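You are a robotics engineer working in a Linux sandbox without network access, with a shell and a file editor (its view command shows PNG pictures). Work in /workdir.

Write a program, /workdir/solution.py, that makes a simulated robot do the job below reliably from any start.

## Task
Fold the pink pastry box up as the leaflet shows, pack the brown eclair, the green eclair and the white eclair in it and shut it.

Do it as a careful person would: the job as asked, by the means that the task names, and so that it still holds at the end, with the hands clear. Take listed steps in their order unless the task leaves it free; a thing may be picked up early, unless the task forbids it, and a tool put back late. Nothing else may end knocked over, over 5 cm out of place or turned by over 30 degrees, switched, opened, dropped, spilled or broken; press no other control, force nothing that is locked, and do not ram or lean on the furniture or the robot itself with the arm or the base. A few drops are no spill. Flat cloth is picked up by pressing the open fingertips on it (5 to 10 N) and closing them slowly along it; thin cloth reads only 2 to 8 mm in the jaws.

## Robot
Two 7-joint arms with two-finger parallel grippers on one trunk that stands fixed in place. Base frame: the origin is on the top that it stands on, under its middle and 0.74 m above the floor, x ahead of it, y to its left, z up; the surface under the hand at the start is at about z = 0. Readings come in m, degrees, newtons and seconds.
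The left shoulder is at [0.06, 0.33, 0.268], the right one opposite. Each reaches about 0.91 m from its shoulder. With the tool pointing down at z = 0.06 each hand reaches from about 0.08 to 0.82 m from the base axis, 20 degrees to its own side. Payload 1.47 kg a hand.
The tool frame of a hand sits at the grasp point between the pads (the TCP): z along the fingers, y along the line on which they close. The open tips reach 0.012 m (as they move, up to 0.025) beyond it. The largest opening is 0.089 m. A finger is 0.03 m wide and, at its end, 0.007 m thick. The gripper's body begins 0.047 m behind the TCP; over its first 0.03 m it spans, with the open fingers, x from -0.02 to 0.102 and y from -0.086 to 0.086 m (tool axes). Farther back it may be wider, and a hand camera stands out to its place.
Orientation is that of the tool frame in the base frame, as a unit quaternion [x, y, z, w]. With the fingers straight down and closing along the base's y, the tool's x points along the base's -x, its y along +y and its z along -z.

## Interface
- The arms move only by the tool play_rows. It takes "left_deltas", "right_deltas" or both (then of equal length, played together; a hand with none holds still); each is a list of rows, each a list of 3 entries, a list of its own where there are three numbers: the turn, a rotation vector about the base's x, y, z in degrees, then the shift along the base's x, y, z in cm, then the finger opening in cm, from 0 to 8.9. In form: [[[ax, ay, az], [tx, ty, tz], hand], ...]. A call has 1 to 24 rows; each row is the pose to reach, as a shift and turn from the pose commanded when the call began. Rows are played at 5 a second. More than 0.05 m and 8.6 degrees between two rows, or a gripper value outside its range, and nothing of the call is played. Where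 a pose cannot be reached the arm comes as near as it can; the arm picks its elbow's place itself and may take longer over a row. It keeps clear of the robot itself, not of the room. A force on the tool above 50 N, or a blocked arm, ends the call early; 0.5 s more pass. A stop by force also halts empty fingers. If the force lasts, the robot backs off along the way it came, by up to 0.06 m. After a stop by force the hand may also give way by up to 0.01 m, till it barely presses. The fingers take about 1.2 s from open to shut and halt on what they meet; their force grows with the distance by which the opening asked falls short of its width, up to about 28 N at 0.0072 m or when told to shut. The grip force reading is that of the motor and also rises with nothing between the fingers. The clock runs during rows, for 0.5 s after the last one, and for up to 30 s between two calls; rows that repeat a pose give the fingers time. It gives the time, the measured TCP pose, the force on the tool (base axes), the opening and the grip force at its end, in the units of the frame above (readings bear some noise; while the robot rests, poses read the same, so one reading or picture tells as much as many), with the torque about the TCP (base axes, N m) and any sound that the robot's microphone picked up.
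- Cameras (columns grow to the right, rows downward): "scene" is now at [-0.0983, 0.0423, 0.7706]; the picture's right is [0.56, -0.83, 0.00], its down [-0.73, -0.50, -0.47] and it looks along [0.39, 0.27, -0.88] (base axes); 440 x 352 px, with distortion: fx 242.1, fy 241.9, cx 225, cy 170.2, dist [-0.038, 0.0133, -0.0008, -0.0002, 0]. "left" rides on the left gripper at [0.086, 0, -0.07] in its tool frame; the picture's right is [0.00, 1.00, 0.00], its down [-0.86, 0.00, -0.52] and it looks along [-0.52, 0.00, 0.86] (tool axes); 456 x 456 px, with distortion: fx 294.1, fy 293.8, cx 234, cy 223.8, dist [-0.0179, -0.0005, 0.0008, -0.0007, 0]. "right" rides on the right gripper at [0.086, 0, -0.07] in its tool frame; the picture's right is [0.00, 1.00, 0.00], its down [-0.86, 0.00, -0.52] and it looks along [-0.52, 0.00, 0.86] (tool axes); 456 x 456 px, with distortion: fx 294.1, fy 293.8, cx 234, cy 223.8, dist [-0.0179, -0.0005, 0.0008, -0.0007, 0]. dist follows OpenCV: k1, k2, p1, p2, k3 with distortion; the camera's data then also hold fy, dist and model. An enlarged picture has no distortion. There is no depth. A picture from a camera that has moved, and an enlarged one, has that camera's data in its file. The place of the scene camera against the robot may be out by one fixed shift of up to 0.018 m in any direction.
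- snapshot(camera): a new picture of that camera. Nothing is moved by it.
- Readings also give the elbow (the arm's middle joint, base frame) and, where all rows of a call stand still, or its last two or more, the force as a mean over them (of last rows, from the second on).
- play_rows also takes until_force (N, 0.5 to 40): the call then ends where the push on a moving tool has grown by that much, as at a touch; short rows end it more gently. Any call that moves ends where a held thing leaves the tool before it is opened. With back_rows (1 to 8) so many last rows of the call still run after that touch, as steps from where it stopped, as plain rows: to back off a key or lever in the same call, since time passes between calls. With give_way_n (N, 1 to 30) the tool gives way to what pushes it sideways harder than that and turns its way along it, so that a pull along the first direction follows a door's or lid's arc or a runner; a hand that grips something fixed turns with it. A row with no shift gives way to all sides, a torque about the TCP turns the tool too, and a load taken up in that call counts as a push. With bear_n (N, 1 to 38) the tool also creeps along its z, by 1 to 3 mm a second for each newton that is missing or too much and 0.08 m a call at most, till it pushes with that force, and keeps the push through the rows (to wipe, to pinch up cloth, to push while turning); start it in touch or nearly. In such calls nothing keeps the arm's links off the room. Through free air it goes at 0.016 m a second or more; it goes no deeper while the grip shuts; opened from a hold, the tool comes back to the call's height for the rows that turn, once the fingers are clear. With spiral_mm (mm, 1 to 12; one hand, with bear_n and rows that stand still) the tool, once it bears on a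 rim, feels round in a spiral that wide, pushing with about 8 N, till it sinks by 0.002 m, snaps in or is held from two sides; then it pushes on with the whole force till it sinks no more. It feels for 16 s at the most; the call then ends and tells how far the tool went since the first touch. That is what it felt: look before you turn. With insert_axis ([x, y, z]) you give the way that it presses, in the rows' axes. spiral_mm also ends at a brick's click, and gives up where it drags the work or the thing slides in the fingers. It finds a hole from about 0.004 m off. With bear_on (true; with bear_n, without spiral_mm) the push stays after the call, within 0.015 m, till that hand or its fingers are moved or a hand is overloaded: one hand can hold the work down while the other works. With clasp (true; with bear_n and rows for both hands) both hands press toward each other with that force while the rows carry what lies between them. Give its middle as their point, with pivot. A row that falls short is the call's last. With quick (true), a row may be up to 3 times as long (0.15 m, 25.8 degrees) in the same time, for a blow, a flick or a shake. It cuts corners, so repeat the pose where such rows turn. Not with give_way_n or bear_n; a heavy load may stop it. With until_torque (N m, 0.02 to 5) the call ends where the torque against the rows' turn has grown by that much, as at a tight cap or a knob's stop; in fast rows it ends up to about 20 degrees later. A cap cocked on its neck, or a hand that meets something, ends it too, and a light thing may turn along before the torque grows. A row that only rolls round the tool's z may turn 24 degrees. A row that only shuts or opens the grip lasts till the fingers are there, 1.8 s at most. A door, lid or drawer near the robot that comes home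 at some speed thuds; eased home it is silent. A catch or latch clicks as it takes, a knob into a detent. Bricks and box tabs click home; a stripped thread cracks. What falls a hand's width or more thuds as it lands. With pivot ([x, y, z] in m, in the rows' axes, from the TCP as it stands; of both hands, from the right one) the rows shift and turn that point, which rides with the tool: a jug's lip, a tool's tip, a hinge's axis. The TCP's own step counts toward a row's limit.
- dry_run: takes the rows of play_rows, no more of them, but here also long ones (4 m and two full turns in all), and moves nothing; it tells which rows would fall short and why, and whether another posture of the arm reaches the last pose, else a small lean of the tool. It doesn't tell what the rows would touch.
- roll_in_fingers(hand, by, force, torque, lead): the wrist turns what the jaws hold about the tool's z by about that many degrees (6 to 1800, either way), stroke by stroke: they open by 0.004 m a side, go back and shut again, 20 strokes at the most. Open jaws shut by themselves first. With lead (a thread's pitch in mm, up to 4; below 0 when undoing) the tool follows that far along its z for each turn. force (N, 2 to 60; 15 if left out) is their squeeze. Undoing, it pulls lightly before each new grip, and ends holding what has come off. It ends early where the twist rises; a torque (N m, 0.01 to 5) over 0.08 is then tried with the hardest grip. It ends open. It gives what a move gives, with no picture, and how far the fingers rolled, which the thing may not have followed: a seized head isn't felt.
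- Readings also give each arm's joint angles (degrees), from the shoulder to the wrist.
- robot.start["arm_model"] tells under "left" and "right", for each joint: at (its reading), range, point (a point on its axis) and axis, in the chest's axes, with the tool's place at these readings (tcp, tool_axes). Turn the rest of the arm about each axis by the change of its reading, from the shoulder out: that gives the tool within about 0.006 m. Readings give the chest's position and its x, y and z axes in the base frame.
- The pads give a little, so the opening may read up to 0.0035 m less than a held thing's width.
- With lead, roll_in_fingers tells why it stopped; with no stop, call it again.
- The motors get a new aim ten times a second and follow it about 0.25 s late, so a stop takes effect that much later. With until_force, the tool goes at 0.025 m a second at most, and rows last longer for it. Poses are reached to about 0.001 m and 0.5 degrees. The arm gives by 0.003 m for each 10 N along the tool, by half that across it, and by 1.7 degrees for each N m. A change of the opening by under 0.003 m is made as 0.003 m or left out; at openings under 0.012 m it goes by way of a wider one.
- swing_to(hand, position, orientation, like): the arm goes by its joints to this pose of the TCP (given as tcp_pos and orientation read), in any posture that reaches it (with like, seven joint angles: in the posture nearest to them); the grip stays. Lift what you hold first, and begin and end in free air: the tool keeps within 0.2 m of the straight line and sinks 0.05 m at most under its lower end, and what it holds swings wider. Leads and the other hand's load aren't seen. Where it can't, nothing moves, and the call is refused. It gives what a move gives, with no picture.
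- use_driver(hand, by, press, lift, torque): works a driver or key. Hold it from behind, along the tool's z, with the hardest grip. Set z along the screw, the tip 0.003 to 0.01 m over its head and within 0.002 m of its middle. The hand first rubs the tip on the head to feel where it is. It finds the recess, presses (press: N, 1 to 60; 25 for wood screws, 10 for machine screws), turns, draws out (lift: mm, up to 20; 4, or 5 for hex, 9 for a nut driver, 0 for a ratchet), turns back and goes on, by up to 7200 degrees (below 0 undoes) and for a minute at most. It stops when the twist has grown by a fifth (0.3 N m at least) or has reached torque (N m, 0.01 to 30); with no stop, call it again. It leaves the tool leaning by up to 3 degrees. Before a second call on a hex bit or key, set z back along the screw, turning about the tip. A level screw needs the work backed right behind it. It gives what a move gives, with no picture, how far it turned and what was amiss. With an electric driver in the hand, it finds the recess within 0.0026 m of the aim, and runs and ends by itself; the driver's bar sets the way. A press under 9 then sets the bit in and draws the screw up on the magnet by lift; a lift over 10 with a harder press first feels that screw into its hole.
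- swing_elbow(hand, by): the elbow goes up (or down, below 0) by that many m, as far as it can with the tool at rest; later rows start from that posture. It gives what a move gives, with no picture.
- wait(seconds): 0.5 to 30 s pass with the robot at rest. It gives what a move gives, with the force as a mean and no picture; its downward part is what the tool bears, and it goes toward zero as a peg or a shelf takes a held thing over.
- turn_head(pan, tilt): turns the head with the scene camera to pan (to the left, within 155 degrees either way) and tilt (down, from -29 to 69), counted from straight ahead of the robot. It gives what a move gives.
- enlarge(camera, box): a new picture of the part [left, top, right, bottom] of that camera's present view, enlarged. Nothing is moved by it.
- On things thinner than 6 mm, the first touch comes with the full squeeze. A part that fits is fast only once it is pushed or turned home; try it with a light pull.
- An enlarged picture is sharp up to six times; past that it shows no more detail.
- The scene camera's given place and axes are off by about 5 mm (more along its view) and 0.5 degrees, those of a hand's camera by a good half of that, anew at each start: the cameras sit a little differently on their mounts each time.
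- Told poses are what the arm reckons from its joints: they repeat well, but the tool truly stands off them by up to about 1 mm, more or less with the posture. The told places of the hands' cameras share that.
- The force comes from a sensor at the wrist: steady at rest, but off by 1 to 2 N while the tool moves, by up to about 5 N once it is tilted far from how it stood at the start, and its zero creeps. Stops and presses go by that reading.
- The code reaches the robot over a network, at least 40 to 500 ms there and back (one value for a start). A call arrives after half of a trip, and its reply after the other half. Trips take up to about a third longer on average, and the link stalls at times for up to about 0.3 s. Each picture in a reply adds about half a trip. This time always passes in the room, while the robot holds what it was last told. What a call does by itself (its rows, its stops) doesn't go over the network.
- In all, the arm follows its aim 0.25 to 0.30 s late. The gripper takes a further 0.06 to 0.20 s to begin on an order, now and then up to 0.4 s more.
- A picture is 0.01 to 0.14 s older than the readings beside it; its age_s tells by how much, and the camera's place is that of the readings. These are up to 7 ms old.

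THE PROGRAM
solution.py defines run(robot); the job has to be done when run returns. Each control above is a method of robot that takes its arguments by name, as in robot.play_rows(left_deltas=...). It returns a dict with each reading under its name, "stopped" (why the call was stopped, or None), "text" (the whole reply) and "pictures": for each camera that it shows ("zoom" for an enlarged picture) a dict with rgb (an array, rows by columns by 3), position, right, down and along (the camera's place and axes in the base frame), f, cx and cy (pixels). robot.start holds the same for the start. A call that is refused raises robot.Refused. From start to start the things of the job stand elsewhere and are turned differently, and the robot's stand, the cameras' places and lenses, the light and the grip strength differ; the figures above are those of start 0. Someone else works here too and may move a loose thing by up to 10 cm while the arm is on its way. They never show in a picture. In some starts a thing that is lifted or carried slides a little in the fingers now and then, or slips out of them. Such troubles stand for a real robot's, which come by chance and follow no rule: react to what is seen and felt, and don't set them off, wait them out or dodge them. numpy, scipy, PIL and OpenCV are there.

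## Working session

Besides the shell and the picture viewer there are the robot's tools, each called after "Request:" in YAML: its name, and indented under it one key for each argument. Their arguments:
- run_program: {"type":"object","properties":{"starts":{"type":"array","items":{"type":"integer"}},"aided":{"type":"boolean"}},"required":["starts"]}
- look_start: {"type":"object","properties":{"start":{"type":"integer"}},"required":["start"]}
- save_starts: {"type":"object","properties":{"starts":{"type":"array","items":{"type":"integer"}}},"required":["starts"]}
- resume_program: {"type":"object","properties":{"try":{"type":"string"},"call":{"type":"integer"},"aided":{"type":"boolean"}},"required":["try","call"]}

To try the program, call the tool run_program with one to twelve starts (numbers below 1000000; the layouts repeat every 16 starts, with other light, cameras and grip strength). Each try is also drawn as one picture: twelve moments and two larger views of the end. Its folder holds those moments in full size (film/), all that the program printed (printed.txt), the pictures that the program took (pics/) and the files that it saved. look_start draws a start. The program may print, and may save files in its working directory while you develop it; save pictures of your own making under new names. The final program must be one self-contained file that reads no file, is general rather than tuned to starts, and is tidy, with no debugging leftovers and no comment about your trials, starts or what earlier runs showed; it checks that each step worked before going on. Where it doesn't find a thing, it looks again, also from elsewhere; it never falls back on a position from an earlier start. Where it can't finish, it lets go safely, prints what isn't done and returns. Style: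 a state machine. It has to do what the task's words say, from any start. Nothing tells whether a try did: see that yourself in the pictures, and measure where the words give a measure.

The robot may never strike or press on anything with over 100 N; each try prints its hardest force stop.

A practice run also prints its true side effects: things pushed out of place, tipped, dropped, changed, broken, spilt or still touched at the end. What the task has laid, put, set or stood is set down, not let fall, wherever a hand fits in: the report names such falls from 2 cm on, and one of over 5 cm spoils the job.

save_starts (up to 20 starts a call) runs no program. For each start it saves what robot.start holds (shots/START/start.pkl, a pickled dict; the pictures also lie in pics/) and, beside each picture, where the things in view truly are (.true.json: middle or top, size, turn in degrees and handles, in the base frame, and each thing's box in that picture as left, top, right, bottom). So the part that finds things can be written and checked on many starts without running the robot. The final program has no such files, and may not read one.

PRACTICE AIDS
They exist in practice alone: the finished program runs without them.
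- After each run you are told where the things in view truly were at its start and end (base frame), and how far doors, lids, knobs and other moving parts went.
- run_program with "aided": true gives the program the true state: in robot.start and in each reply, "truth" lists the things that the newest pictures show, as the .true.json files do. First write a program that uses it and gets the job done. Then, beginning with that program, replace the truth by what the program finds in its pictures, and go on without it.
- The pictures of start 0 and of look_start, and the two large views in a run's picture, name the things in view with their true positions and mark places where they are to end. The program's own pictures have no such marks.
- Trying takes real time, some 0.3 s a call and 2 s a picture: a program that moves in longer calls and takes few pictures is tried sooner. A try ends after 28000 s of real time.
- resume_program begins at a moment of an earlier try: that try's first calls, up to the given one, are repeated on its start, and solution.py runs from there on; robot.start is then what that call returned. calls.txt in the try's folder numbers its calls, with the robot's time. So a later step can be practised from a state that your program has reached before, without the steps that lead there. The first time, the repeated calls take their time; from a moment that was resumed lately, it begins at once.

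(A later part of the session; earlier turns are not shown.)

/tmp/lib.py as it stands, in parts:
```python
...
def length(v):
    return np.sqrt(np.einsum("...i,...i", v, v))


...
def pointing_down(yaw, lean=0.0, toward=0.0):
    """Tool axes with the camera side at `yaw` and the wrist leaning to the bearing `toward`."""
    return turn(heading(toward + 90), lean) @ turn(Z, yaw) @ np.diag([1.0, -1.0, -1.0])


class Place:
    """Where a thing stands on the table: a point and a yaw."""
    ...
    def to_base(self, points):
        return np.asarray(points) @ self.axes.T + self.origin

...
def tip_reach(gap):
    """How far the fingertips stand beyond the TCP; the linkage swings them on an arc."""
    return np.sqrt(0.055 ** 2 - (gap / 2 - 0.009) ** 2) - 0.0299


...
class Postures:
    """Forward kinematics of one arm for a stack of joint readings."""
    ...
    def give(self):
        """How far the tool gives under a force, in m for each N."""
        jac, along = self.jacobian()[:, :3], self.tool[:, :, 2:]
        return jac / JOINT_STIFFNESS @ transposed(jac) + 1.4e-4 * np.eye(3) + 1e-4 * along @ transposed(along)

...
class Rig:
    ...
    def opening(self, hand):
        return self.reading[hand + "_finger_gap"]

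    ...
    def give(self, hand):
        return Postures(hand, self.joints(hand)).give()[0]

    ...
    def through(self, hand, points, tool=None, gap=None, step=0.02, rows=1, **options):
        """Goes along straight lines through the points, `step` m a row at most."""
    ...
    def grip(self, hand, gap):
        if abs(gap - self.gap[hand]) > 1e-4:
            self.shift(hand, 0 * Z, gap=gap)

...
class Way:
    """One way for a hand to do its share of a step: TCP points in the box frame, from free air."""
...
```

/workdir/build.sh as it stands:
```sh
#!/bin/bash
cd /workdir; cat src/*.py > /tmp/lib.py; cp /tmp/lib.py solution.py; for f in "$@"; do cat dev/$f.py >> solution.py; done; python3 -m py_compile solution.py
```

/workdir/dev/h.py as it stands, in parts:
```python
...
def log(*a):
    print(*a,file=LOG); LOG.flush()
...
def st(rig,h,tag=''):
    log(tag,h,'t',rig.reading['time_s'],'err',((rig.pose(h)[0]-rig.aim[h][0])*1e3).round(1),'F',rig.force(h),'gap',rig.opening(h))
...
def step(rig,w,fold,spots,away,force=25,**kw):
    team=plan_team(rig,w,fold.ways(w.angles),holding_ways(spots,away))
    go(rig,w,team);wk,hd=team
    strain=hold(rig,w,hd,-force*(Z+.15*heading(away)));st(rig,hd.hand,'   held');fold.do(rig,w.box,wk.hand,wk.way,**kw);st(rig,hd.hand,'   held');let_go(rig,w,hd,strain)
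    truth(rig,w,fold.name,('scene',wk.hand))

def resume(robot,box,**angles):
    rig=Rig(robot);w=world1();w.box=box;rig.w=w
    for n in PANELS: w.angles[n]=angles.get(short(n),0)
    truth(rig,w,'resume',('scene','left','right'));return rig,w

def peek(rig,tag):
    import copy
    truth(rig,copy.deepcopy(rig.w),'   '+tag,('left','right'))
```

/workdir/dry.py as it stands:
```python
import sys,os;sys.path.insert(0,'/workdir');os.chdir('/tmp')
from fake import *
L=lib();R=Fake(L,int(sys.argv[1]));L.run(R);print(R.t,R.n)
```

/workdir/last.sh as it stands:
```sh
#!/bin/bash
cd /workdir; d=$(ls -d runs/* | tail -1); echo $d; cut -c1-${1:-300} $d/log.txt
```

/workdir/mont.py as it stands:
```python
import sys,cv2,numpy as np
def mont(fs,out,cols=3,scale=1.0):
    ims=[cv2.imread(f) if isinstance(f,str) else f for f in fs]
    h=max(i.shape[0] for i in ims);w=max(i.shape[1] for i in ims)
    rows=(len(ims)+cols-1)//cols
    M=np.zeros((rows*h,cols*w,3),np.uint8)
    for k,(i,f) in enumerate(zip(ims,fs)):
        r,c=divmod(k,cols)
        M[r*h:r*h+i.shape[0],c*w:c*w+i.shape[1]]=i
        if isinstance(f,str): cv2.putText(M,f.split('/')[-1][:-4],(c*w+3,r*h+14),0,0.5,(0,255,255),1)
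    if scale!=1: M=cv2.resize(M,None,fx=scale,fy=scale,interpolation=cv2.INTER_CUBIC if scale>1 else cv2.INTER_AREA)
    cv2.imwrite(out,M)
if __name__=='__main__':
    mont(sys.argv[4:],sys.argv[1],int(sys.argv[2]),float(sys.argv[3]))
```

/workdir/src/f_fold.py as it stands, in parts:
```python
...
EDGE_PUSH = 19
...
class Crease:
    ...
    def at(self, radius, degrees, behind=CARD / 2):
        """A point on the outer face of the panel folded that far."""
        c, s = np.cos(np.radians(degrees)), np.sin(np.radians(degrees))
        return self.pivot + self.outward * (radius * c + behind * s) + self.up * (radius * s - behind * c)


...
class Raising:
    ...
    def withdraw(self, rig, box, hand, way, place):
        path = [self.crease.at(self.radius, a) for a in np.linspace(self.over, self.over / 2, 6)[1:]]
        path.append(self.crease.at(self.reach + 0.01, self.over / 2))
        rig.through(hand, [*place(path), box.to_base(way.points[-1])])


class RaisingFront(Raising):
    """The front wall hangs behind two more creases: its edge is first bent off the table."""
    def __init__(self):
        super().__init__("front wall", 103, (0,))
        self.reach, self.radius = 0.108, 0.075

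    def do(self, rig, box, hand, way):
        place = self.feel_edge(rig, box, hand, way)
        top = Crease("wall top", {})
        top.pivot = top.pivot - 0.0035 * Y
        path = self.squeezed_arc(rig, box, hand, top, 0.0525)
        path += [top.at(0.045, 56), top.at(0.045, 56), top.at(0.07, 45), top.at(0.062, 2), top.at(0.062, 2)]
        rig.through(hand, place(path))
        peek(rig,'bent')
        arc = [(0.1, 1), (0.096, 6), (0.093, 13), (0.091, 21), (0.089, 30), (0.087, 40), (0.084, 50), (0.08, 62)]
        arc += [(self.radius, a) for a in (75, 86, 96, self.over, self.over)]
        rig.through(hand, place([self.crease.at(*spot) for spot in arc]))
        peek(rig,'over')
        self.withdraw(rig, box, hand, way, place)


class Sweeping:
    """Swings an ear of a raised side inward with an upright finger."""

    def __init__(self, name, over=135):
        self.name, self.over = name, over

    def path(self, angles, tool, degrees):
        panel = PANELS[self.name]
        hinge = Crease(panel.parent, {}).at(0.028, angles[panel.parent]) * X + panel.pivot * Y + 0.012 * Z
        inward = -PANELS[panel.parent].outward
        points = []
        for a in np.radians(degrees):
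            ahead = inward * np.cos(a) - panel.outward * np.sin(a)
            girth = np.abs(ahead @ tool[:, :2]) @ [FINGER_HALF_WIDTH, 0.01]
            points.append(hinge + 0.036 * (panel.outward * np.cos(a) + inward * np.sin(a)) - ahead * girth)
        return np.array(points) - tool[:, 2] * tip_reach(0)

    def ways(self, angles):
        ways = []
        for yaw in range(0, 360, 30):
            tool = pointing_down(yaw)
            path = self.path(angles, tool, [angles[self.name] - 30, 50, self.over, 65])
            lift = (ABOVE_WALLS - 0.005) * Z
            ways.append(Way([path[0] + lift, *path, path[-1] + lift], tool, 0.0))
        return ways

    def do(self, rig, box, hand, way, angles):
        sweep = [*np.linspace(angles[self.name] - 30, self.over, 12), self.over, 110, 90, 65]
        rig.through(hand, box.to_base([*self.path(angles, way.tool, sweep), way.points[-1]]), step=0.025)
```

```bash
cd /workdir && ./last.sh 230 | grep -v -e plan -e '] z \['; tail -3 $(ls -d runs/* | tail -1)/calls.txt
```

```text
runs/025_start1
resume t 61.1 box [ 0.2731 -0.0198] -0.4 13 tilt 0 {'rs': 69.0, 'rfe': -1.1, 'rbe': -1.1} FL [ 0.  -0.1 -0.4] FR [-0.1  0.3  0. ]
   held left t 79.8 err [-1.1  0.9 -1.8] F [ 7.18 -1.54 25.14] gap 0.0
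   edge error [-0.0595  0.0004  0.1414]
   over right t 92.2 err [-0.3  0.1  1.6] F [-2.2 -0.1  5. ] gap 0.0
   held left t 94.6 err [ 0.7  0.7 -0.1] F [ 9.3 -0.2 30.7] gap 0.0
left side t 97.8 box [ 0.2733 -0.019 ] 1.2 15 tilt 0 {'ls': 69.6, 'lfe': -1.1, 'lbe': -1.1, 'rs': 68.9, 'rfe': -1.1, 'rbe': -1.1} FL [1.4 0.  0.5] FR [ 0.1 -0.1  0. ]
   held left t 108.4 err [-0.2  0.1 -1.2] F [2.11 0.48 6.53] gap 0.0
   held left t 113.4 err [-0.3  0.4 -1.3] F [2.1 1.4 8.1] gap 0.0
left front ear t 116.8 box [ 0.2772 -0.0188] 2.3 14 tilt 0 {'ls': 65.0, 'lfe': 76.0, 'lbe': -1.1, 'rs': 68.8, 'rbe': -1.1} FL [1.6 0.2 1. ] FR [-0.1  0.1  0. ]
   held left t 128.5 err [-0.2 -0.1 -1.2] F [2.09 0.49 6.31] gap 0.0
   held left t 133.5 err [-1.3  0.  -1.2] F [1.2 2.6 8.5] gap 0.0
right front ear t 136.8 box [ 0.2716 -0.0186] 1.1 14 tilt 0 {'ls': 65.0, 'lfe': 75.9, 'rs': 62.6, 'rfe': 75.0, 'rbe': -1.1} FL [1.4 0.2 1.1] FR [-0.2  0.   0.2]
   held right t 152.5 err [ 0.   0.  -0.2] F [ 0.26 -1.89  9.97] gap 0.0
   held right t 157.5 err [ 0.4  0.4 -0.2] F [-0.5 -0.8  9.8] gap 0.0
left back ear t 160.5 box [ 0.2735 -0.0186] 0.6 14 tilt 0 {'ls': 67.7, 'lfe': 75.9, 'lbe': 72.0, 'rs': 62.6, 'rfe': 75.0, 'rbe': -1.0} FL [-0.4 -0.5 -0.4] FR [-0.2 -0.1  0. ]
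   held right t 171.5 err [ 0.   0.  -0.2] F [ 0.37 -1.58  9.31] gap 0.0
   held right t 176.5 err [-0.4  0.3 -0.2] F [-0.4 -1.1  9.7] gap 0.0
right back ear t 179.4 box [ 0.2711 -0.0185] 1.3 14 tilt 0 {'ls': 67.7, 'lfe': 75.9, 'lbe': 72.0, 'rs': 64.4, 'rfe': 75.0, 'rbe': 77.2} FL [-0.2 -0.5 -0.4] FR [-0.1  0.1  0. ]
   held left t 193.4 err [-0.2  0.2 -1.2] F [ 2.3   0.49 27.85] gap 0.0
   edge error [-0.0008  0.037   0.0414]
   bent t 204.8 box [ 0.2707 -0.0176] 1.2 14 tilt 0 {'wt': 1.9, 'iw': 15.0, 'ls': 67.7, 'lfe': 75.9, 'lbe': 72.0, 'rs': 64.4, 'rfe': 75.0, 'rbe': 77.2} FL [ 2.2  2.9 32.5] FR [-0.2  0.3  0.2]
   over t 208.8 box [ 0.2706 -0.0177] 1.1 14 tilt 0 {'fw': 71.5, 'wt': 16.8, 'iw': 62.9, 'ls': 66.6, 'lfe': 82.7, 'lbe': 72.0, 'rs': 64.5, 'rfe': 85.4, 'rbe': 77.2} FL [ 2.   2.8 32.4] FR [-0.5 -1.3  3.3]
   held left t 212.2 err [-0.2  0.9 -0.2] F [ 2.   2.7 32.4] gap 0.0
front wall t 215.4 box [ 0.2706 -0.0176] 1.2 14 tilt 0 {'fw': 34.4, 'wt': 5.7, 'iw': 32.2, 'ls': 66.6, 'lfe': 76.0, 'lbe': 72.0, 'rs': 64.6, 'rfe': 75.0, 'rbe': 77.2} FL [1.  0.  0.1] FR [0. 0. 0.]
116 215.4 s play_rows
117 215.6 s snapshot
118 215.9 s snapshot
```

```bash
cd /workdir && python3 mont.py view/m.png 3 1.1 runs/025_start1/pics/11[23]_*.png runs/025_start1/pics/118_*; ls runs/025_start1/pics | tail -12 | grep png; sed -n '92,112p' runs/025_start1/calls.txt | tr '\n' ';'
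```

```text
136_left.png
137_right.png
139_left.png
140_right.png
145_scene.png
146_right.png
92 169.9 s play_rows;93 171.5 s play_rows;94 176.5 s play_rows;95 178.0 s play_rows;96 179.4 s play_rows;97 179.7 s snapshot;98 180.0 s snapshot;99 183.5 s swing_to;100 184.8 s swing_to;101 186.0 s swing_to;102 187.6 s play_rows;103 190.0 s play_rows;104 193.4 s play_rows;105 195.0 s play_rows;106 197.3 s play_rows;107 200.6 s play_rows;108 204.8 s play_rows;109 205.0 s snapshot;110 205.3 s snapshot;111 208.8 s play_rows;112 209.0 s snapshot;[ WARN:0@0.009] global loadsave.cpp:275 findDecoder imread_('runs/025_start1/pics/11[23]_*.png'): can't open/read file: check file path/integrity
[ WARN:0@0.009] global loadsave.cpp:275 findDecoder imread_('runs/025_start1/pics/118_*'): can't open/read file: check file path/integrity
Traceback (most recent call last):
  File "/workdir/mont.py", line 14, in <module>
    mont(sys.argv[4:],sys.argv[1],int(sys.argv[2]),float(sys.argv[3]))
    ~~~~^^^^^^^^^^^^^^^^^^^^^^^^^^^^^^^^^^^^^^^^^^^^^^^^^^^^^^^^^^^^^^
  File "/workdir/mont.py", line 4, in mont
    h=max(i.shape[0] for i in ims);w=max(i.shape[1] for i in ims)
  File "/workdir/mont.py", line 4, in <genexpr>
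    h=max(i.shape[0] for i in ims);w=max(i.shape[1] for i in ims)
          ^^^^^^^
AttributeError: 'NoneType' object has no attribute 'shape'
```

View /workdir/view/m.png

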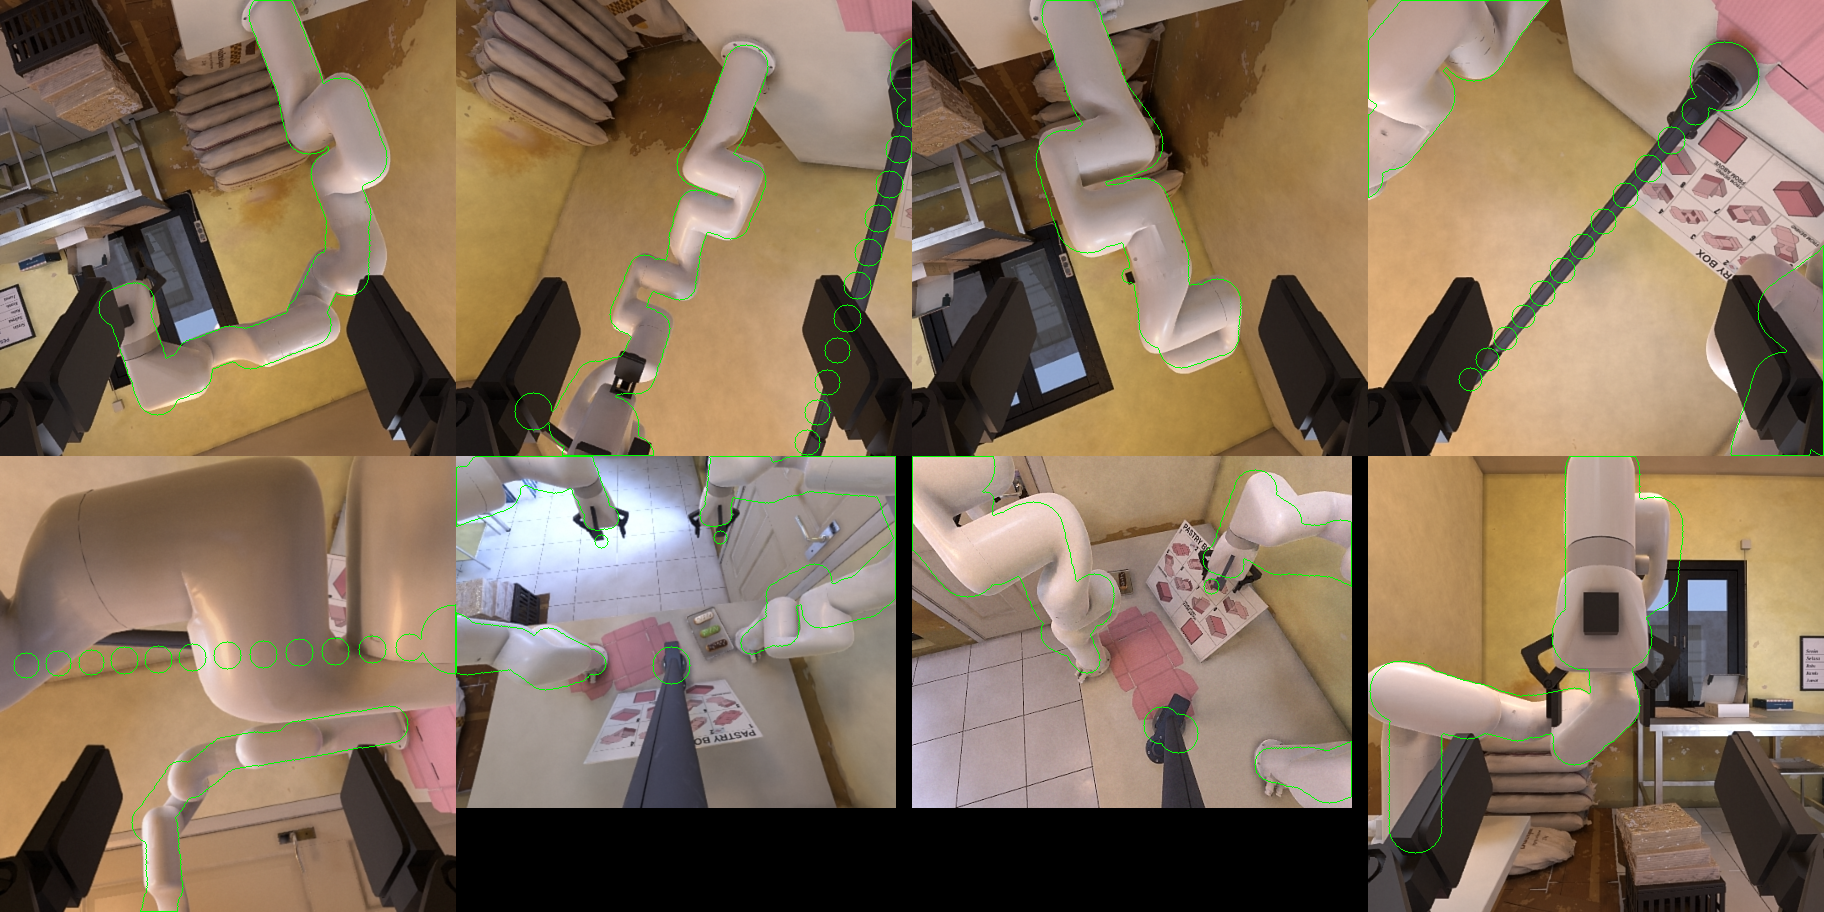

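```bash
cd /workdir && python3 mont.py view/m.png 3 1 runs/025_start1/pics/{139_left,140_right,146_right}.png
```

```text
(no output)
```

View /workdir/view/m.png

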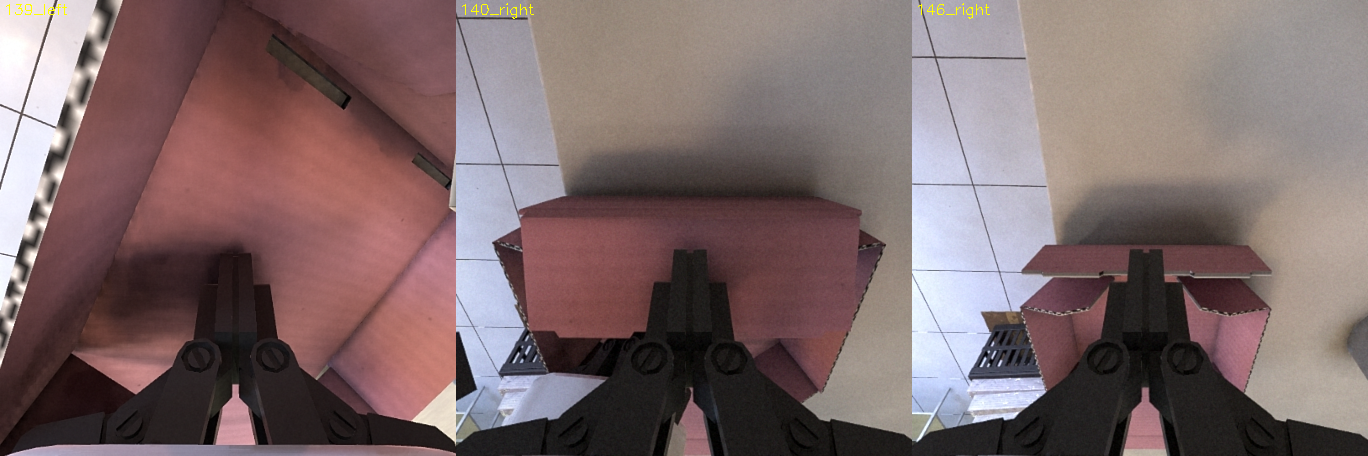

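```bash
cd /workdir && python3 - <<'E'
s=open('src/f_fold.py').read()
a=s.index("        arc = [(0.1, 1)");b=s.index("        peek(rig,'over')")
s=s[:a]+'''        push = [(0.1, 0), (0.095, 0.01), (0.088, 0.022), (0.075, 0.03), (0.055, 0.032), (0.035, 0.034),
                (0.015, 0.041), (-0.004, 0.044)]
        rig.through(hand, place([self.crease.pivot + [0, -out, up] for out, up in push]), step=0.008)
'''+s[b:]
s=s.replace('''        peek(rig,'over')
        self.withdraw(rig, box, hand, way, place)''','''        peek(rig,'over')
        rig.through(hand, [place(self.crease.pivot + [0, -0.06, 0.045]), box.to_base(way.points[-1])], step=0.012)''')
s+='''

class Rolling:
    """Rolls the inner wall over the ears with one finger while the other backs the front wall."""

    name = "inner wall"
    # y of the inner pad, y of the outer pad, height of the tips
    STAGES = np.array([(-0.14, -0.195, 0.11), (-0.14, -0.195, 0.058), (-0.052, -0.107, 0.068), (-0.052, -0.107, 0.048),
                       (-0.036, -0.0705, 0.045), (-0.04, -0.0705, 0.025), (-0.053, -0.0705, 0.018),
                       (-0.0625, -0.0685, 0.018)])

    def points(self):
        gaps = self.STAGES[:, 0] - self.STAGES[:, 1]
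        return np.stack([0 * gaps, self.STAGES[:, :2].mean(1), self.STAGES[:, 2] + tip_reach(gaps)], 1), gaps

    def ways(self, angles):
        points, gaps = self.points()
        return [Way([*points[[0, 1, 2, 6]], points[-1] + 0.06 * Z], pointing_down(yaw), gaps[0]) for yaw in (90, -90)]

    def do(self, rig, box, hand, way):
        points, gaps = self.points()
        for k in range(1, len(points)):
            n = int(length(points[k] - points[k - 1]) / 0.008) + 2
            rig.through(hand, box.to_base(points[k]), rows=n, gap=np.linspace(gaps[k - 1], gaps[k], n + 1)[1:] if k < 7 else gaps[k])
            peek(rig,f'{k} {rig.opening(hand)}')
        rig.grip(hand,.025);peek(rig,'open')
        rig.through(hand, box.to_base(way.points[-1]))
'''
open('src/f_fold.py','w').write(s)
s=open('dev/h.py').read()
s=s.replace("st(rig,hd.hand,'   held');","")
s=s.replace("def peek(rig,tag):\n","def peek(rig,tag):\n")
open('dev/h.py','w').write(s)
E
cat > dev/t3.py <<'E'
def run(robot):
    rig,w=resume(robot,Place(.273,-.02,0),rs=65,ls=65,lfe=75,rfe=75,lbe=75,rbe=75)
    step(rig,w,RaisingFront(),[(-.03,.02),(.03,.02)],90,34)
    step(rig,w,Rolling(),[(-.03,.035),(.03,.035),(0,.05)],90,15)
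E
./build.sh h t3 && python3 dry.py 1; tail -14 /tmp/log.txt | head -5
```

```text
75.57472426867234 68
front wall t 38.6 box [ 0.273 -0.02 ] 0 0 tilt None {} FL [0 0 0] FR [0 0 0]
  plan left 10 150 inf
  plan right 16 150 2.76
   right [-51.  38. 107. 143. 137. -58.  -4.] z [ 0.  0. -1.] x [ 0. -1.  0.] 0.82 1.6
   left [129. -42. -86. 142. -29.  51. -84.] z [-0.3  -0.17 -0.94] x [-0.81 -0.47  0.34] 0.84 1.6
```

Request:
resume_program:
  try: "025_start1"
  call: 96
  aided: true

```text
start 1: the program ran to its end; ended at 259 s after 60 calls; force stops 0; side effects: none; picture: runs/026_start1/film.png
truly, at the start (base frame, m): pink pastry box middle [0.204, -0.129, 0.002], turned -20.0 degrees; eclair middle [0.161, -0.476, 0.017], turned -180.0 degrees; pink pastry box inside top [0.205, -0.128, 0.003], turned -20.0 degrees; eclair middle [0.095, -0.48, 0.017], turned -177.0 degrees; eclair middle [0.029, -0.484, 0.017], turned -174.0 degrees; pink pastry box right back ear middle [0.332, -0.075, 0.002], turned to 0.0 degrees (shut 90.0, open 0.0); pink pastry box right lid wing middle [0.354, 0.016, 0.002], turned to 0.0 degrees (shut 90.0, open 0.0); pink pastry box right side middle [0.301, -0.164, 0.002], turned to -0.0 degrees (shut 90.0, open 0.0); pink pastry box lid middle [0.267, 0.044, 0.002], turned to 0.0 degrees (shut 90.0, open 0.0); pink pastry box back wall middle [0.236, -0.04, 0.002], turned to -0.0 degrees (shut 90.0, open 0.0); pink pastry box lid flap middle [0.296, 0.124, 0.002], turned to 0.0 degrees (shut 90.0, open 0.0); pink pastry box right front ear middle [0.268, -0.253, 0.002], turned to -0.0 degrees (shut 90.0, open 0.0); eclair tray middle [0.095, -0.48, 0.005], turned -177.0 degrees; pink pastry box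 left lid wing middle [0.182, 0.078, 0.002], turned to 0.0 degrees (shut 90.0, open 0.0); pink pastry box front wall middle [0.172, -0.219, 0.002], turned to -0.0 degrees (shut 90.0, open 0.0); pink pastry box left back ear middle [0.14, -0.006, 0.002], turned to 0.0 degrees (shut 90.0, open 0.0)
truly, at the end (base frame, m): pink pastry box middle [0.27, -0.018, 0.002], turned 1.0 degrees; pink pastry box inside top [0.27, -0.016, 0.003], turned 1.0 degrees; eclair middle [0.029, -0.484, 0.017], turned -174.0 degrees; pink pastry box left front ear middle [0.213, -0.092, 0.035], turned to 76.0 degrees (shut 90.0, open 0.0); pink pastry box right front ear middle [0.331, -0.09, 0.035], turned to 75.1 degrees (shut 90.0, open 0.0); pink pastry box right back ear middle [0.328, 0.055, 0.035], turned to 77.2 degrees (shut 90.0, open 0.0); pink pastry box left back ear middle [0.209, 0.055, 0.035], turned to 72.0 degrees (shut 90.0, open 0.0); pink pastry box back wall middle [0.268, 0.077, 0.002], turned to 0.0 degrees (shut 90.0, open 0.0); pink pastry box front wall middle [0.272, -0.113, 0.002], turned to 0.0 degrees (shut 90.0, open 0.0); pink pastry box inner wall middle [0.273, -0.157, 0.024], turned to 55.4 degrees (shut 90.0, open 0.0); pink pastry box wall top middle [0.273, -0.142, 0.002], turned to 5.4 degrees (shut 90.0, open 0.0); pink pastry box left side middle [0.185, -0.02, 0.026], turned to 70.1 degrees (shut 90.0, open 0.0); pink pastry box right side middle [0.356, -0.016, 0.026], turned to 69.4 degrees (shut 90.0, open 0.0); pink pastry box lid middle [0.266, 0.166, 0.002], turned to -0.0 degrees (shut 90.0, open 0.0); pink pastry box left lid wing middle [0.175, 0.167, 0.002], turned to 0.0 degrees (shut 90.0, open 0.0); pink pastry box right lid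 wing middle [0.357, 0.171, 0.002], turned to 0.0 degrees (shut 90.0, open 0.0)
truly, parts that move: pink pastry box right back ear turns from 90 (shut) to 0 (open) degrees: 0 at the start, -1.1 to 77.2 on the way, 77.2 at the end; pink pastry box right lid wing turns from 90 (shut) to 0 (open) degrees: 0 at the start, 0 to 0 on the way, 0 at the end; pink pastry box right side turns from 90 (shut) to 0 (open) degrees: -0 at the start, -0 to 69.8 on the way, 69.4 at the end; pink pastry box lid turns from 90 (shut) to 0 (open) degrees: 0 at the start, -0.2 to 0 on the way, -0 at the end; pink pastry box back wall turns from 90 (shut) to 0 (open) degrees: -0 at the start, -0 to 0.2 on the way, 0 at the end; pink pastry box lid flap turns from 90 (shut) to 0 (open) degrees: 0 at the start, 0 to 0 on the way, 0 at the end; pink pastry box right front ear turns from 90 (shut) to 0 (open) degrees: -0 at the start, -1.1 to 75.1 on the way, 75.1 at the end; pink pastry box left lid wing turns from 90 (shut) to 0 (open) degrees: 0 at the start, 0 to 0.1 on the way, 0 at the end
```

```bash
cd /workdir && cat > last.sh <<'E'
#!/bin/bash
cd /workdir; d=$(ls -d runs/* | tail -1); echo $d $(tail -1 $d/calls.txt); tr -d "':," < $d/log.txt | grep -v -e ' plan ' -e '] z \[' | cut -c1-${1:-300}
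E
./last.sh
```

```text
runs/026_start1 156 259.1 s snapshot
resume t 179.4 box [ 0.2711 -0.0185] 1.3 14 tilt 0 {ls 67.7 lfe 75.9 lbe 72.0 rs 64.4 rfe 75.0 rbe 77.2} FL [-0.2 -0.5 -0.4] FR [-0.1  0.1  0. ]
   edge error [ 0.0243 -1.0578 -0.1586]
   bent t 204.9 box [ 0.2707 -0.0179] 1.2 14 tilt 0 {wt 4.5 iw 11.5 ls 67.7 lfe 75.9 lbe 72.0 rs 64.4 rfe 75.0 rbe 77.2} FL [ 2.2  2.9 33. ] FR [0.1 0.  0.4]
   over t 210.5 box [ 0.2707 -0.0179] 1.2 14 tilt 0 {wt 5.6 iw 57.8 ls 67.7 lfe 75.9 lbe 72.0 rs 64.4 rfe 75.0 rbe 77.2} FL [ 2.2  2.4 32.6] FR [0.3 0.1 0. ]
front wall t 217.7 box [ 0.2706 -0.0177] 1.2 14 tilt 0 {wt 5.4 iw 55.4 ls 67.7 lfe 75.8 lbe 72.0 rs 64.4 rfe 75.0 rbe 77.2} FL [ 0.6 -0.1  0.3] FR [0.  0.2 0. ]
   1 0.0553 t 235.9 box [ 0.2705 -0.0178] 1.2 14 tilt 0 {wt 5.4 iw 55.4 ls 67.7 lfe 75.8 lbe 72.0 rs 64.4 rfe 75.0 rbe 77.2} FL [ 1.4  0.4 14.1] FR [-0.1  0.2  0.4]
   2 0.0553 t 240.0 box [ 0.2705 -0.0178] 1.2 14 tilt 0 {wt 5.4 iw 55.4 ls 67.7 lfe 75.8 lbe 72.0 rs 64.4 rfe 75.0 rbe 77.2} FL [ 1.2  0.4 14.3] FR [-0.4 -0.1  0.1]
   3 0.0553 t 242.2 box [ 0.2705 -0.0179] 1.2 14 tilt 0 {wt 5.4 iw 55.4 ls 70.3 lfe 75.5 lbe 72.0 rs 69.8 rfe 73.0 rbe 77.2} FL [ 1.1  0.2 14.2] FR [-0.1 -1.1  7.2]
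   4 0.0343 t 245.2 box [ 0.2703 -0.0179] 1.2 14 tilt 0 {wt 5.4 iw 55.4 ls 70.1 lfe 76.0 lbe 72.0 rs 69.5 rfe 75.1 rbe 77.2} FL [ 1.1  0.3 14.3] FR [-0.2 -0.1  0.3]
   5 0.0315 t 247.5 box [ 0.2703 -0.0179] 1.2 14 tilt 0 {wt 5.4 iw 55.4 ls 70.1 lfe 76.0 lbe 72.0 rs 69.5 rfe 75.1 rbe 77.2} FL [ 1.1  0.2 14.4] FR [0.  0.1 0.1]
   6 0.0175 t 249.5 box [ 0.2703 -0.0179] 1.2 14 tilt 0 {wt 5.4 iw 55.4 ls 70.1 lfe 76.0 lbe 72.0 rs 69.5 rfe 75.1 rbe 77.2} FL [ 0.1  0.4 14.2] FR [-0.2  0.   0.2]
   7 0.0056 t 251.3 box [ 0.2703 -0.0179] 1.2 14 tilt 0 {wt 5.4 iw 55.4 ls 70.1 lfe 76.0 lbe 72.0 rs 69.4 rfe 75.1 rbe 77.2} FL [ 0.   0.2 14.4] FR [-0.3  0.2  0.2]
   open t 253.3 box [ 0.2703 -0.0179] 1.2 14 tilt 0 {wt 5.4 iw 55.4 ls 70.1 lfe 76.0 lbe 72.0 rs 69.4 rfe 75.1 rbe 77.2} FL [-0.2   0.19 14.44] FR [-0.14  0.12  0.12]
inner wall t 258.5 box [ 0.2703 -0.0178] 1.3 14 tilt 0 {wt 5.4 iw 55.4 ls 70.1 lfe 76.0 lbe 72.0 rs 69.4 rfe 75.1 rbe 77.2} FL [-0.9 -0.2 -1. ] FR [-0.3  0.1 -0.1]
```

```bash
cd /workdir && python3 - <<'E'
s=open('src/f_fold.py').read()
a=s.index("        push = [(0.1, 0)");b=s.index("        peek(rig,'over')")
s=s[:a]+'''        lift = [self.crease.at(np.interp(a, (0, 12, 62), (0.1, 0.093, 0.082)), a) for a in np.linspace(1, 62, 9)]
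        rig.through(hand, place(lift))
        peek(rig,'lift')
        push = [(0.085, 0.065), (0.085, 0.016), (0.052, 0.018), (0.036, 0.026), (0.018, 0.038), (-0.004, 0.044)]
        rig.through(hand, place([self.crease.pivot + [0, -out, up] for out, up in push]), step=0.012)
'''+s[b:]
s=s.replace("gaps[0]) for yaw in (90, -90)]","gaps[0]) for yaw in (0, 180)]")
open('src/f_fold.py','w').write(s)
E
./build.sh h t3 && python3 dry.py 1; tail -14 /tmp/log.txt | head -5
```

```text
resume t 0.0 box [ 0.273 -0.02 ] 0 0 tilt None {} FL [0. 0. 0.] FR [0. 0. 0.]
  plan left 27 150 1.6
  plan right 20 150 1.68
   left [ 61.  39.   1.  84.  18.  68. -36.] z [-0.34  0.   -0.94] x [ 0. -1. -0.] 0.73 1.4
   right [-32. -26. 106. 134. -12.  48.  68.] z [ 0.5  -0.29 -0.82] x [0.86 0.32 0.41] 0.87 1.4Traceback (most recent call last):
  File "/workdir/dry.py", line 3, in <module>
    L=lib();R=Fake(L,int(sys.argv[1]));L.run(R);print(R.t,R.n)
                                       ~~~~~^^^
  File "/workdir/solution.py", line 878, in run
    step(rig,w,Rolling(),[(-.03,.035),(.03,.035),(0,.05)],90,15)
    ~~~~^^^^^^^^^^^^^^^^^^^^^^^^^^^^^^^^^^^^^^^^^^^^^^^^^^^^^^^^
  File "/workdir/solution.py", line 862, in step
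    team=plan_team(rig,w,fold.ways(w.angles),holding_ways(spots,away))
  File "/workdir/solution.py", line 834, in plan_team
    if best[1] is None: raise Trouble('no team')
                        ^^^^^^^^^^^^^^^^^^^^^^^^
sol.Trouble: no team
```

```bash
cd /workdir && sed -i 's/\[(-.03,.035),(.03,.035),(0,.05)\]/[(-.04,.11),(.04,.11),(0,.11)]/' dev/t3.py && ./build.sh h t3 && python3 dry.py 1
```

```text
74.65337737738986 70
```

Request:
resume_program:
  try: "025_start1"
  call: 96
  aided: true

```text
start 1: the program ran to its end; ended at 262 s after 63 calls; force stops 0; side effects: none; picture: runs/027_start1/film.png
truly, at the start (base frame, m): pink pastry box middle [0.204, -0.129, 0.002], turned -20.0 degrees; eclair middle [0.161, -0.476, 0.017], turned -180.0 degrees; pink pastry box inside top [0.205, -0.128, 0.003], turned -20.0 degrees; eclair middle [0.095, -0.48, 0.017], turned -177.0 degrees; eclair middle [0.029, -0.484, 0.017], turned -174.0 degrees; pink pastry box right back ear middle [0.332, -0.075, 0.002], turned to 0.0 degrees (shut 90.0, open 0.0); pink pastry box right lid wing middle [0.354, 0.016, 0.002], turned to 0.0 degrees (shut 90.0, open 0.0); pink pastry box right side middle [0.301, -0.164, 0.002], turned to -0.0 degrees (shut 90.0, open 0.0); pink pastry box lid middle [0.267, 0.044, 0.002], turned to 0.0 degrees (shut 90.0, open 0.0); pink pastry box back wall middle [0.236, -0.04, 0.002], turned to -0.0 degrees (shut 90.0, open 0.0); pink pastry box lid flap middle [0.296, 0.124, 0.002], turned to 0.0 degrees (shut 90.0, open 0.0); pink pastry box right front ear middle [0.268, -0.253, 0.002], turned to -0.0 degrees (shut 90.0, open 0.0); eclair tray middle [0.095, -0.48, 0.005], turned -177.0 degrees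; pink pastry box left lid wing middle [0.182, 0.078, 0.002], turned to 0.0 degrees (shut 90.0, open 0.0); pink pastry box front wall middle [0.172, -0.219, 0.002], turned to -0.0 degrees (shut 90.0, open 0.0); pink pastry box left back ear middle [0.14, -0.006, 0.002], turned to 0.0 degrees (shut 90.0, open 0.0)
truly, at the end (base frame, m): pink pastry box middle [0.27, -0.018, 0.002], turned 1.0 degrees; pink pastry box inside top [0.27, -0.016, 0.003], turned 1.0 degrees; eclair middle [0.029, -0.484, 0.017], turned -174.0 degrees; pink pastry box right back ear middle [0.331, 0.056, 0.037], turned to 77.2 degrees (shut 90.0, open 0.0); pink pastry box left front ear middle [0.212, -0.092, 0.036], turned to 75.8 degrees (shut 90.0, open 0.0); pink pastry box right front ear middle [0.334, -0.09, 0.037], turned to 74.9 degrees (shut 90.0, open 0.0); pink pastry box front wall middle [0.272, -0.112, 0.006], turned to 9.8 degrees (shut 90.0, open 0.0); pink pastry box wall top middle [0.273, -0.14, 0.011], turned to 0.9 degrees (shut 90.0, open 0.0); pink pastry box inner wall middle [0.274, -0.167, 0.022], turned to 14.5 degrees (shut 90.0, open 0.0); pink pastry box right lid wing middle [0.358, 0.171, 0.002], turned to 0.2 degrees (shut 90.0, open 0.0); pink pastry box back wall middle [0.269, 0.077, 0.002], turned to -0.0 degrees (shut 90.0, open 0.0); pink pastry box left side middle [0.184, -0.019, 0.025], turned to 67.6 degrees (shut 90.0, open 0.0); pink pastry box right side middle [0.358, -0.016, 0.025], turned to 64.4 degrees (shut 90.0, open 0.0); pink pastry box lid middle [0.267, 0.167, 0.002], turned to 0.0 degrees (shut 90.0, open 0.0); pink pastry box left back ear middle [0.208, 0.056, 0.035], turned to 72.0 degrees (shut 90.0, open 0.0); pink pastry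 box lid flap middle [0.265, 0.251, 0.002], turned to 0.0 degrees (shut 90.0, open 0.0)
truly, parts that move: pink pastry box right back ear turns from 90 (shut) to 0 (open) degrees: 0 at the start, 0 to 77.2 on the way, 77.2 at the end; pink pastry box right lid wing turns from 90 (shut) to 0 (open) degrees: 0 at the start, 0 to 0.2 on the way, 0.2 at the end; pink pastry box right side turns from 90 (shut) to 0 (open) degrees: -0 at the start, -0 to 64.4 on the way, 64.4 at the end; pink pastry box lid turns from 90 (shut) to 0 (open) degrees: 0 at the start, 0 to 0.1 on the way, 0 at the end; pink pastry box back wall turns from 90 (shut) to 0 (open) degrees: -0 at the start, -0 to 0.2 on the way, -0 at the end; pink pastry box lid flap turns from 90 (shut) to 0 (open) degrees: 0 at the start, 0 to 0 on the way, 0 at the end; pink pastry box right front ear turns from 90 (shut) to 0 (open) degrees: -0 at the start, -0 to 75 on the way, 74.9 at the end; pink pastry box left lid wing turns from 90 (shut) to 0 (open) degrees: 0 at the start, 0 to 0.1 on the way, 0.1 at the end
```

```bash
cd /workdir && ./last.sh | sed 's/lbe [0-9.]*//;s/rbe [0-9.]*//'
```

```text
runs/027_start1 159 261.3 s snapshot
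resume t 179.4 box [ 0.2711 -0.0185] 1.3 14 tilt 0 {ls 67.7 lfe 75.9  rs 64.4 rfe 75.0 } FL [-0.2 -0.5 -0.4] FR [-0.1  0.1  0. ]
   edge error [-0.0055  0.2415 -0.1586]
   bent t 204.9 box [ 0.2707 -0.0176] 1.2 14 tilt 0 {wt 1.2 iw 16.3 ls 67.7 lfe 75.9  rs 64.4 rfe 75.0 } FL [ 2.3  2.7 32.4] FR [0.  0.  0.5]
   lift t 208.2 box [ 0.2707 -0.0176] 1.2 14 tilt 0 {fw 38.2 wt 16.0 iw 43.3 ls 67.7 lfe 75.9  rs 64.4 rfe 75.0 } FL [ 2.3  2.7 32.2] FR [-0.2 -3.4  2.4]
   over t 213.2 box [ 0.2707 -0.0176] 1.2 14 tilt 0 {fw 9.7 wt 0.8 iw 14.5 ls 67.7 lfe 75.8  rs 64.4 rfe 75.0 } FL [ 1.9  2.5 32.3] FR [-0.1  0.1  0.1]
front wall t 220.4 box [ 0.2706 -0.0176] 1.1 14 tilt 0 {fw 9.8 wt 0.9 iw 14.5 ls 67.7 lfe 75.8  rs 64.4 rfe 75.0 } FL [0.7 0.1 0.3] FR [-0.3 -0.1  0.1]
   1 0.0553 t 238.8 box [ 0.2706 -0.0176] 1.1 14 tilt 0 {fw 9.8 wt 0.9 iw 14.5 lfe 75.8  rs 64.4 rfe 75.0 } FL [ 2.   1.2 14.1] FR [-0.3  0.2  0.1]
   2 0.0553 t 242.8 box [ 0.2706 -0.0176] 1.1 14 tilt 0 {fw 9.8 wt 0.9 iw 14.5 ls 67.7 lfe 75.8  rs 64.4 rfe 74.9 } FL [ 2.   1.1 14. ] FR [-0.2  0.   0.1]
   3 0.0553 t 245.0 box [ 0.2706 -0.0176] 1.1 14 tilt 0 {fw 9.8 wt 0.9 iw 14.5 ls 67.7 lfe 75.8  rs 64.4 rfe 74.9 } FL [ 2.   1.1 14.1] FR [-0.1  0.2  0.2]
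   4 0.0343 t 247.5 box [ 0.2706 -0.0176] 1.1 14 tilt 0 {fw 9.8 wt 0.9 iw 14.5 ls 67.7 lfe 75.8  rs 64.4 rfe 74.9 } FL [ 2.1  1.  14.1] FR [-0.2  0.2  0. ]
   5 0.0311 t 249.7 box [ 0.2706 -0.0176] 1.1 14 tilt 0 {fw 9.8 wt 0.9 iw 14.5 ls 67.7 lfe 75.8  rs 64.4 rfe 74.9 } FL [ 1.9  0.9 14. ] FR [-0.1 -0.1  0.2]
   6 0.0168 t 251.7 box [ 0.2706 -0.0176] 1.1 14 tilt 0 {fw 9.8 wt 0.9 iw 14.5 ls 67.7 lfe 75.8  rs 64.4 rfe 74.9 } FL [ 1.9  1.  14. ] FR [-0.2  0.   0.1]
   7 0.0059 t 253.6 box [ 0.2706 -0.0176] 1.1 14 tilt 0 {fw 9.8 wt 0.9 iw 14.5 ls 67.7 lfe 75.8  rs 64.4 rfe 74.9 } FL [ 1.9  1.  14. ] FR [-0.3  0.2  0.2]
   open t 255.6 box [ 0.2706 -0.0176] 1.1 14 tilt 0 {fw 9.8 wt 0.9 iw 14.5 ls 67.7 lfe 75.8  rs 64.4 rfe 74.9 } FL [ 1.94  0.93 13.97] FR [-0.26  0.12  0.32]
inner wall t 260.8 box [ 0.2705 -0.0176] 1.2 14 tilt 0 {fw 9.8 wt 0.9 iw 14.5 ls 67.6 lfe 75.8  rs 64.4 rfe 74.9 } FL [ 0.4 -0.2  0.1] FR [-0.3  0.3 -0.1]
```

```bash
cd /workdir
python3 - <<'E'
s=open('src/f_fold.py').read()
a=s.index("        lift = [self.crease");b=s.index("class Sweeping")
s=s[:a]+'''        lift = [self.crease.at(0.102, a) - 0.012 * Z for a in np.linspace(8, 80, 12)]
        rig.through(hand, place(lift + [self.crease.at(self.radius, a) for a in (86, 93, 100, self.over, self.over)]))
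        peek(rig,'over')
        self.withdraw(rig, box, hand, way, place)


'''+s[b:]
s=s.replace("0.108, 0.075","0.108, 0.089")
a=s.index("    STAGES =");b=s.index("    def points")
s=s[:a]+'''    STAGES = np.array([(-0.16, -0.205, 0.125), (-0.16, -0.205, 0.058), (-0.125, -0.17, 0.074), (-0.085, -0.13, 0.085),
                       (-0.055, -0.1, 0.084), (-0.042, -0.087, 0.07), (-0.04, -0.085, 0.046),
                       (-0.038, -0.0705, 0.043), (-0.04, -0.0705, 0.025), (-0.053, -0.0705, 0.018),
                       (-0.0625, -0.0685, 0.018)])

'''+s[b:]
s=s.replace("[0, 1, 2, 6]","[0, 1, 4, -1]").replace("if k < 7","if k < 10")
open('src/f_fold.py','w').write(s)
E
./build.sh h t3 && python3 dry.py 1
```

```text
Traceback (most recent call last):
  File "/workdir/dry.py", line 3, in <module>
    L=lib();R=Fake(L,int(sys.argv[1]));L.run(R);print(R.t,R.n)
                                       ~~~~~^^^
  File "/workdir/solution.py", line 876, in run
    step(rig,w,Rolling(),[(-.04,.11),(.04,.11),(0,.11)],90,15)
    ~~~~^^^^^^^^^^^^^^^^^^^^^^^^^^^^^^^^^^^^^^^^^^^^^^^^^^^^^^
  File "/workdir/solution.py", line 860, in step
    team=plan_team(rig,w,fold.ways(w.angles),holding_ways(spots,away))
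  File "/workdir/solution.py", line 832, in plan_team
    if best[1] is None: raise Trouble('no team')
                        ^^^^^^^^^^^^^^^^^^^^^^^^
sol.Trouble: no team
```

Request:
resume_program:
  try: "025_start1"
  call: 96
  aided: true

```text
start 1: the program crashed; ended at 217 s after 23 calls; force stops 0; side effects: none; picture: runs/028_start1/film.png
truly, at the start (base frame, m): pink pastry box middle [0.204, -0.129, 0.002], turned -20.0 degrees; eclair middle [0.161, -0.476, 0.017], turned -180.0 degrees; pink pastry box inside top [0.205, -0.128, 0.003], turned -20.0 degrees; eclair middle [0.095, -0.48, 0.017], turned -177.0 degrees; eclair middle [0.029, -0.484, 0.017], turned -174.0 degrees; pink pastry box right back ear middle [0.332, -0.075, 0.002], turned to 0.0 degrees (shut 90.0, open 0.0); pink pastry box right lid wing middle [0.354, 0.016, 0.002], turned to 0.0 degrees (shut 90.0, open 0.0); pink pastry box right side middle [0.301, -0.164, 0.002], turned to -0.0 degrees (shut 90.0, open 0.0); pink pastry box lid middle [0.267, 0.044, 0.002], turned to 0.0 degrees (shut 90.0, open 0.0); pink pastry box back wall middle [0.236, -0.04, 0.002], turned to -0.0 degrees (shut 90.0, open 0.0); pink pastry box lid flap middle [0.296, 0.124, 0.002], turned to 0.0 degrees (shut 90.0, open 0.0); pink pastry box right front ear middle [0.268, -0.253, 0.002], turned to -0.0 degrees (shut 90.0, open 0.0); eclair tray middle [0.095, -0.48, 0.005], turned -177.0 degrees; pink pastry box left lid wing middle [0.182, 0.078, 0.002], turned to 0.0 degrees (shut 90.0, open 0.0); pink pastry box front wall middle [0.172, -0.219, 0.002], turned to -0.0 degrees (shut 90.0, open 0.0); pink pastry box left back ear middle [0.14, -0.006, 0.002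], turned to 0.0 degrees (shut 90.0, open 0.0)
truly, at the end (base frame, m): pink pastry box middle [0.271, -0.018, 0.002], turned 1.0 degrees; pink pastry box inside top [0.271, -0.016, 0.003], turned 1.0 degrees; eclair middle [0.029, -0.484, 0.017], turned -174.0 degrees; pink pastry box right back ear middle [0.332, 0.055, 0.037], turned to 77.2 degrees (shut 90.0, open 0.0); pink pastry box inner wall middle [0.273, -0.142, 0.062], turned to 17.9 degrees (shut 90.0, open 0.0); pink pastry box right side middle [0.358, -0.016, 0.025], turned to 63.8 degrees (shut 90.0, open 0.0); pink pastry box wall top middle [0.273, -0.128, 0.038], turned to 2.5 degrees (shut 90.0, open 0.0); pink pastry box right front ear middle [0.334, -0.09, 0.037], turned to 75.0 degrees (shut 90.0, open 0.0); pink pastry box back wall middle [0.269, 0.077, 0.002], turned to 0.0 degrees (shut 90.0, open 0.0); pink pastry box left back ear middle [0.207, 0.055, 0.036], turned to 72.0 degrees (shut 90.0, open 0.0); pink pastry box front wall middle [0.272, -0.106, 0.019], turned to 41.6 degrees (shut 90.0, open 0.0); pink pastry box left front ear middle [0.211, -0.092, 0.036], turned to 76.0 degrees (shut 90.0, open 0.0); pink pastry box left side middle [0.183, -0.02, 0.025], turned to 65.7 degrees (shut 90.0, open 0.0); pink pastry box right lid wing middle [0.358, 0.171, 0.002], turned to 0.0 degrees (shut 90.0, open 0.0); pink pastry box lid middle [0.267, 0.166, 0.002], turned to -0.0 degrees (shut 90.0, open 0.0); pink pastry box left lid wing middle [0.175, 0.167, 0.002], turned to 0.0 degrees (shut 90.0, open 0.0)
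truly, parts that move: pink pastry box right back ear turns from 90 (shut) to 0 (open) degrees: 0 at the start, 0 to 77.2 on the way, 77.2 at the end; pink pastry box right lid wing turns from 90 (shut) to 0 (open) degrees: 0 at the start, 0 to 0 on the way, 0 at the end; pink pastry box right side turns from 90 (shut) to 0 (open) degrees: -0 at the start, -0 to 64.4 on the way, 63.8 at the end; pink pastry box lid turns from 90 (shut) to 0 (open) degrees: 0 at the start, 0 to 0 on the way, -0 at the end; pink pastry box back wall turns from 90 (shut) to 0 (open) degrees: -0 at the start, -0 to 0.2 on the way, 0 at the end; pink pastry box lid flap turns from 90 (shut) to 0 (open) degrees: 0 at the start, 0 to 0 on the way, 0 at the end; pink pastry box right front ear turns from 90 (shut) to 0 (open) degrees: -0 at the start, -0 to 89 on the way, 75 at the end; pink pastry box left lid wing turns from 90 (shut) to 0 (open) degrees: 0 at the start, 0 to 0 on the way, 0 at the end
Traceback (most recent call last):
  File "solution.py", line 876, in run
    step(rig,w,Rolling(),[(-.04,.11),(.04,.11),(0,.11)],90,15)
    ~~~~^^^^^^^^^^^^^^^^^^^^^^^^^^^^^^^^^^^^^^^^^^^^^^^^^^^^^^
  File "solution.py", line 860, in step
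    team=plan_team(rig,w,fold.ways(w.angles),holding_ways(spots,away))
  File "solution.py", line 832, in plan_team
    if best[1] is None: raise Trouble('no team')
                        ^^^^^^^^^^^^^^^^^^^^^^^^
<run_path>.Trouble: no team
```

```bash
cd /workdir && ./last.sh | sed 's/lbe [0-9.]*//;s/rbe [0-9.]*//'
```

```text
runs/028_start1 119 217.0 s snapshot
resume t 179.4 box [ 0.2711 -0.0185] 1.3 14 tilt 0 {ls 67.7 lfe 75.9  rs 64.4 rfe 75.0 } FL [-0.2 -0.5 -0.4] FR [-0.1  0.1  0. ]
   edge error [-0.031   1.3524 -0.1586]
   bent t 205.3 box [ 0.2707 -0.0176] 1.2 14 tilt 0 {wt 1.1 iw 16.7 ls 67.7 lfe 75.9  rs 64.4 rfe 75.0 } FL [ 2.4  4.  30.9] FR [-0.1  0.3  0.5]
   over t 210.1 box [ 0.2706 -0.0177] 1.2 14 tilt 0 {fw 84.1 wt 11.5 iw 35.1 ls 65.7 lfe 87.9  rs 63.8 rfe 88.9 } FL [ 2.4  3.7 30.9] FR [-0.6 -1.1  2.2]
front wall t 216.5 box [ 0.2706 -0.0177] 1.2 14 tilt 0 {fw 41.6 wt 2.5 iw 17.9 ls 65.7 lfe 76.0  rs 63.8 rfe 75.0 } FL [0.7 0.  0.2] FR [-0.3  0.1  0.1]
```

```bash
cd /workdir && tail -3 runs/028_start1/log.txt
```

```text
front wall t 216.5 box [ 0.2706 -0.0177] 1.2 14 tilt 0 {'fw': 41.6, 'wt': 2.5, 'iw': 17.9, 'ls': 65.7, 'lfe': 76.0, 'lbe': 72.0, 'rs': 63.8, 'rfe': 75.0, 'rbe': 77.2} FL [0.7 0.  0.2] FR [-0.3  0.1  0.1]
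  plan left 0 0 inf
  plan right 0 0 inf
```

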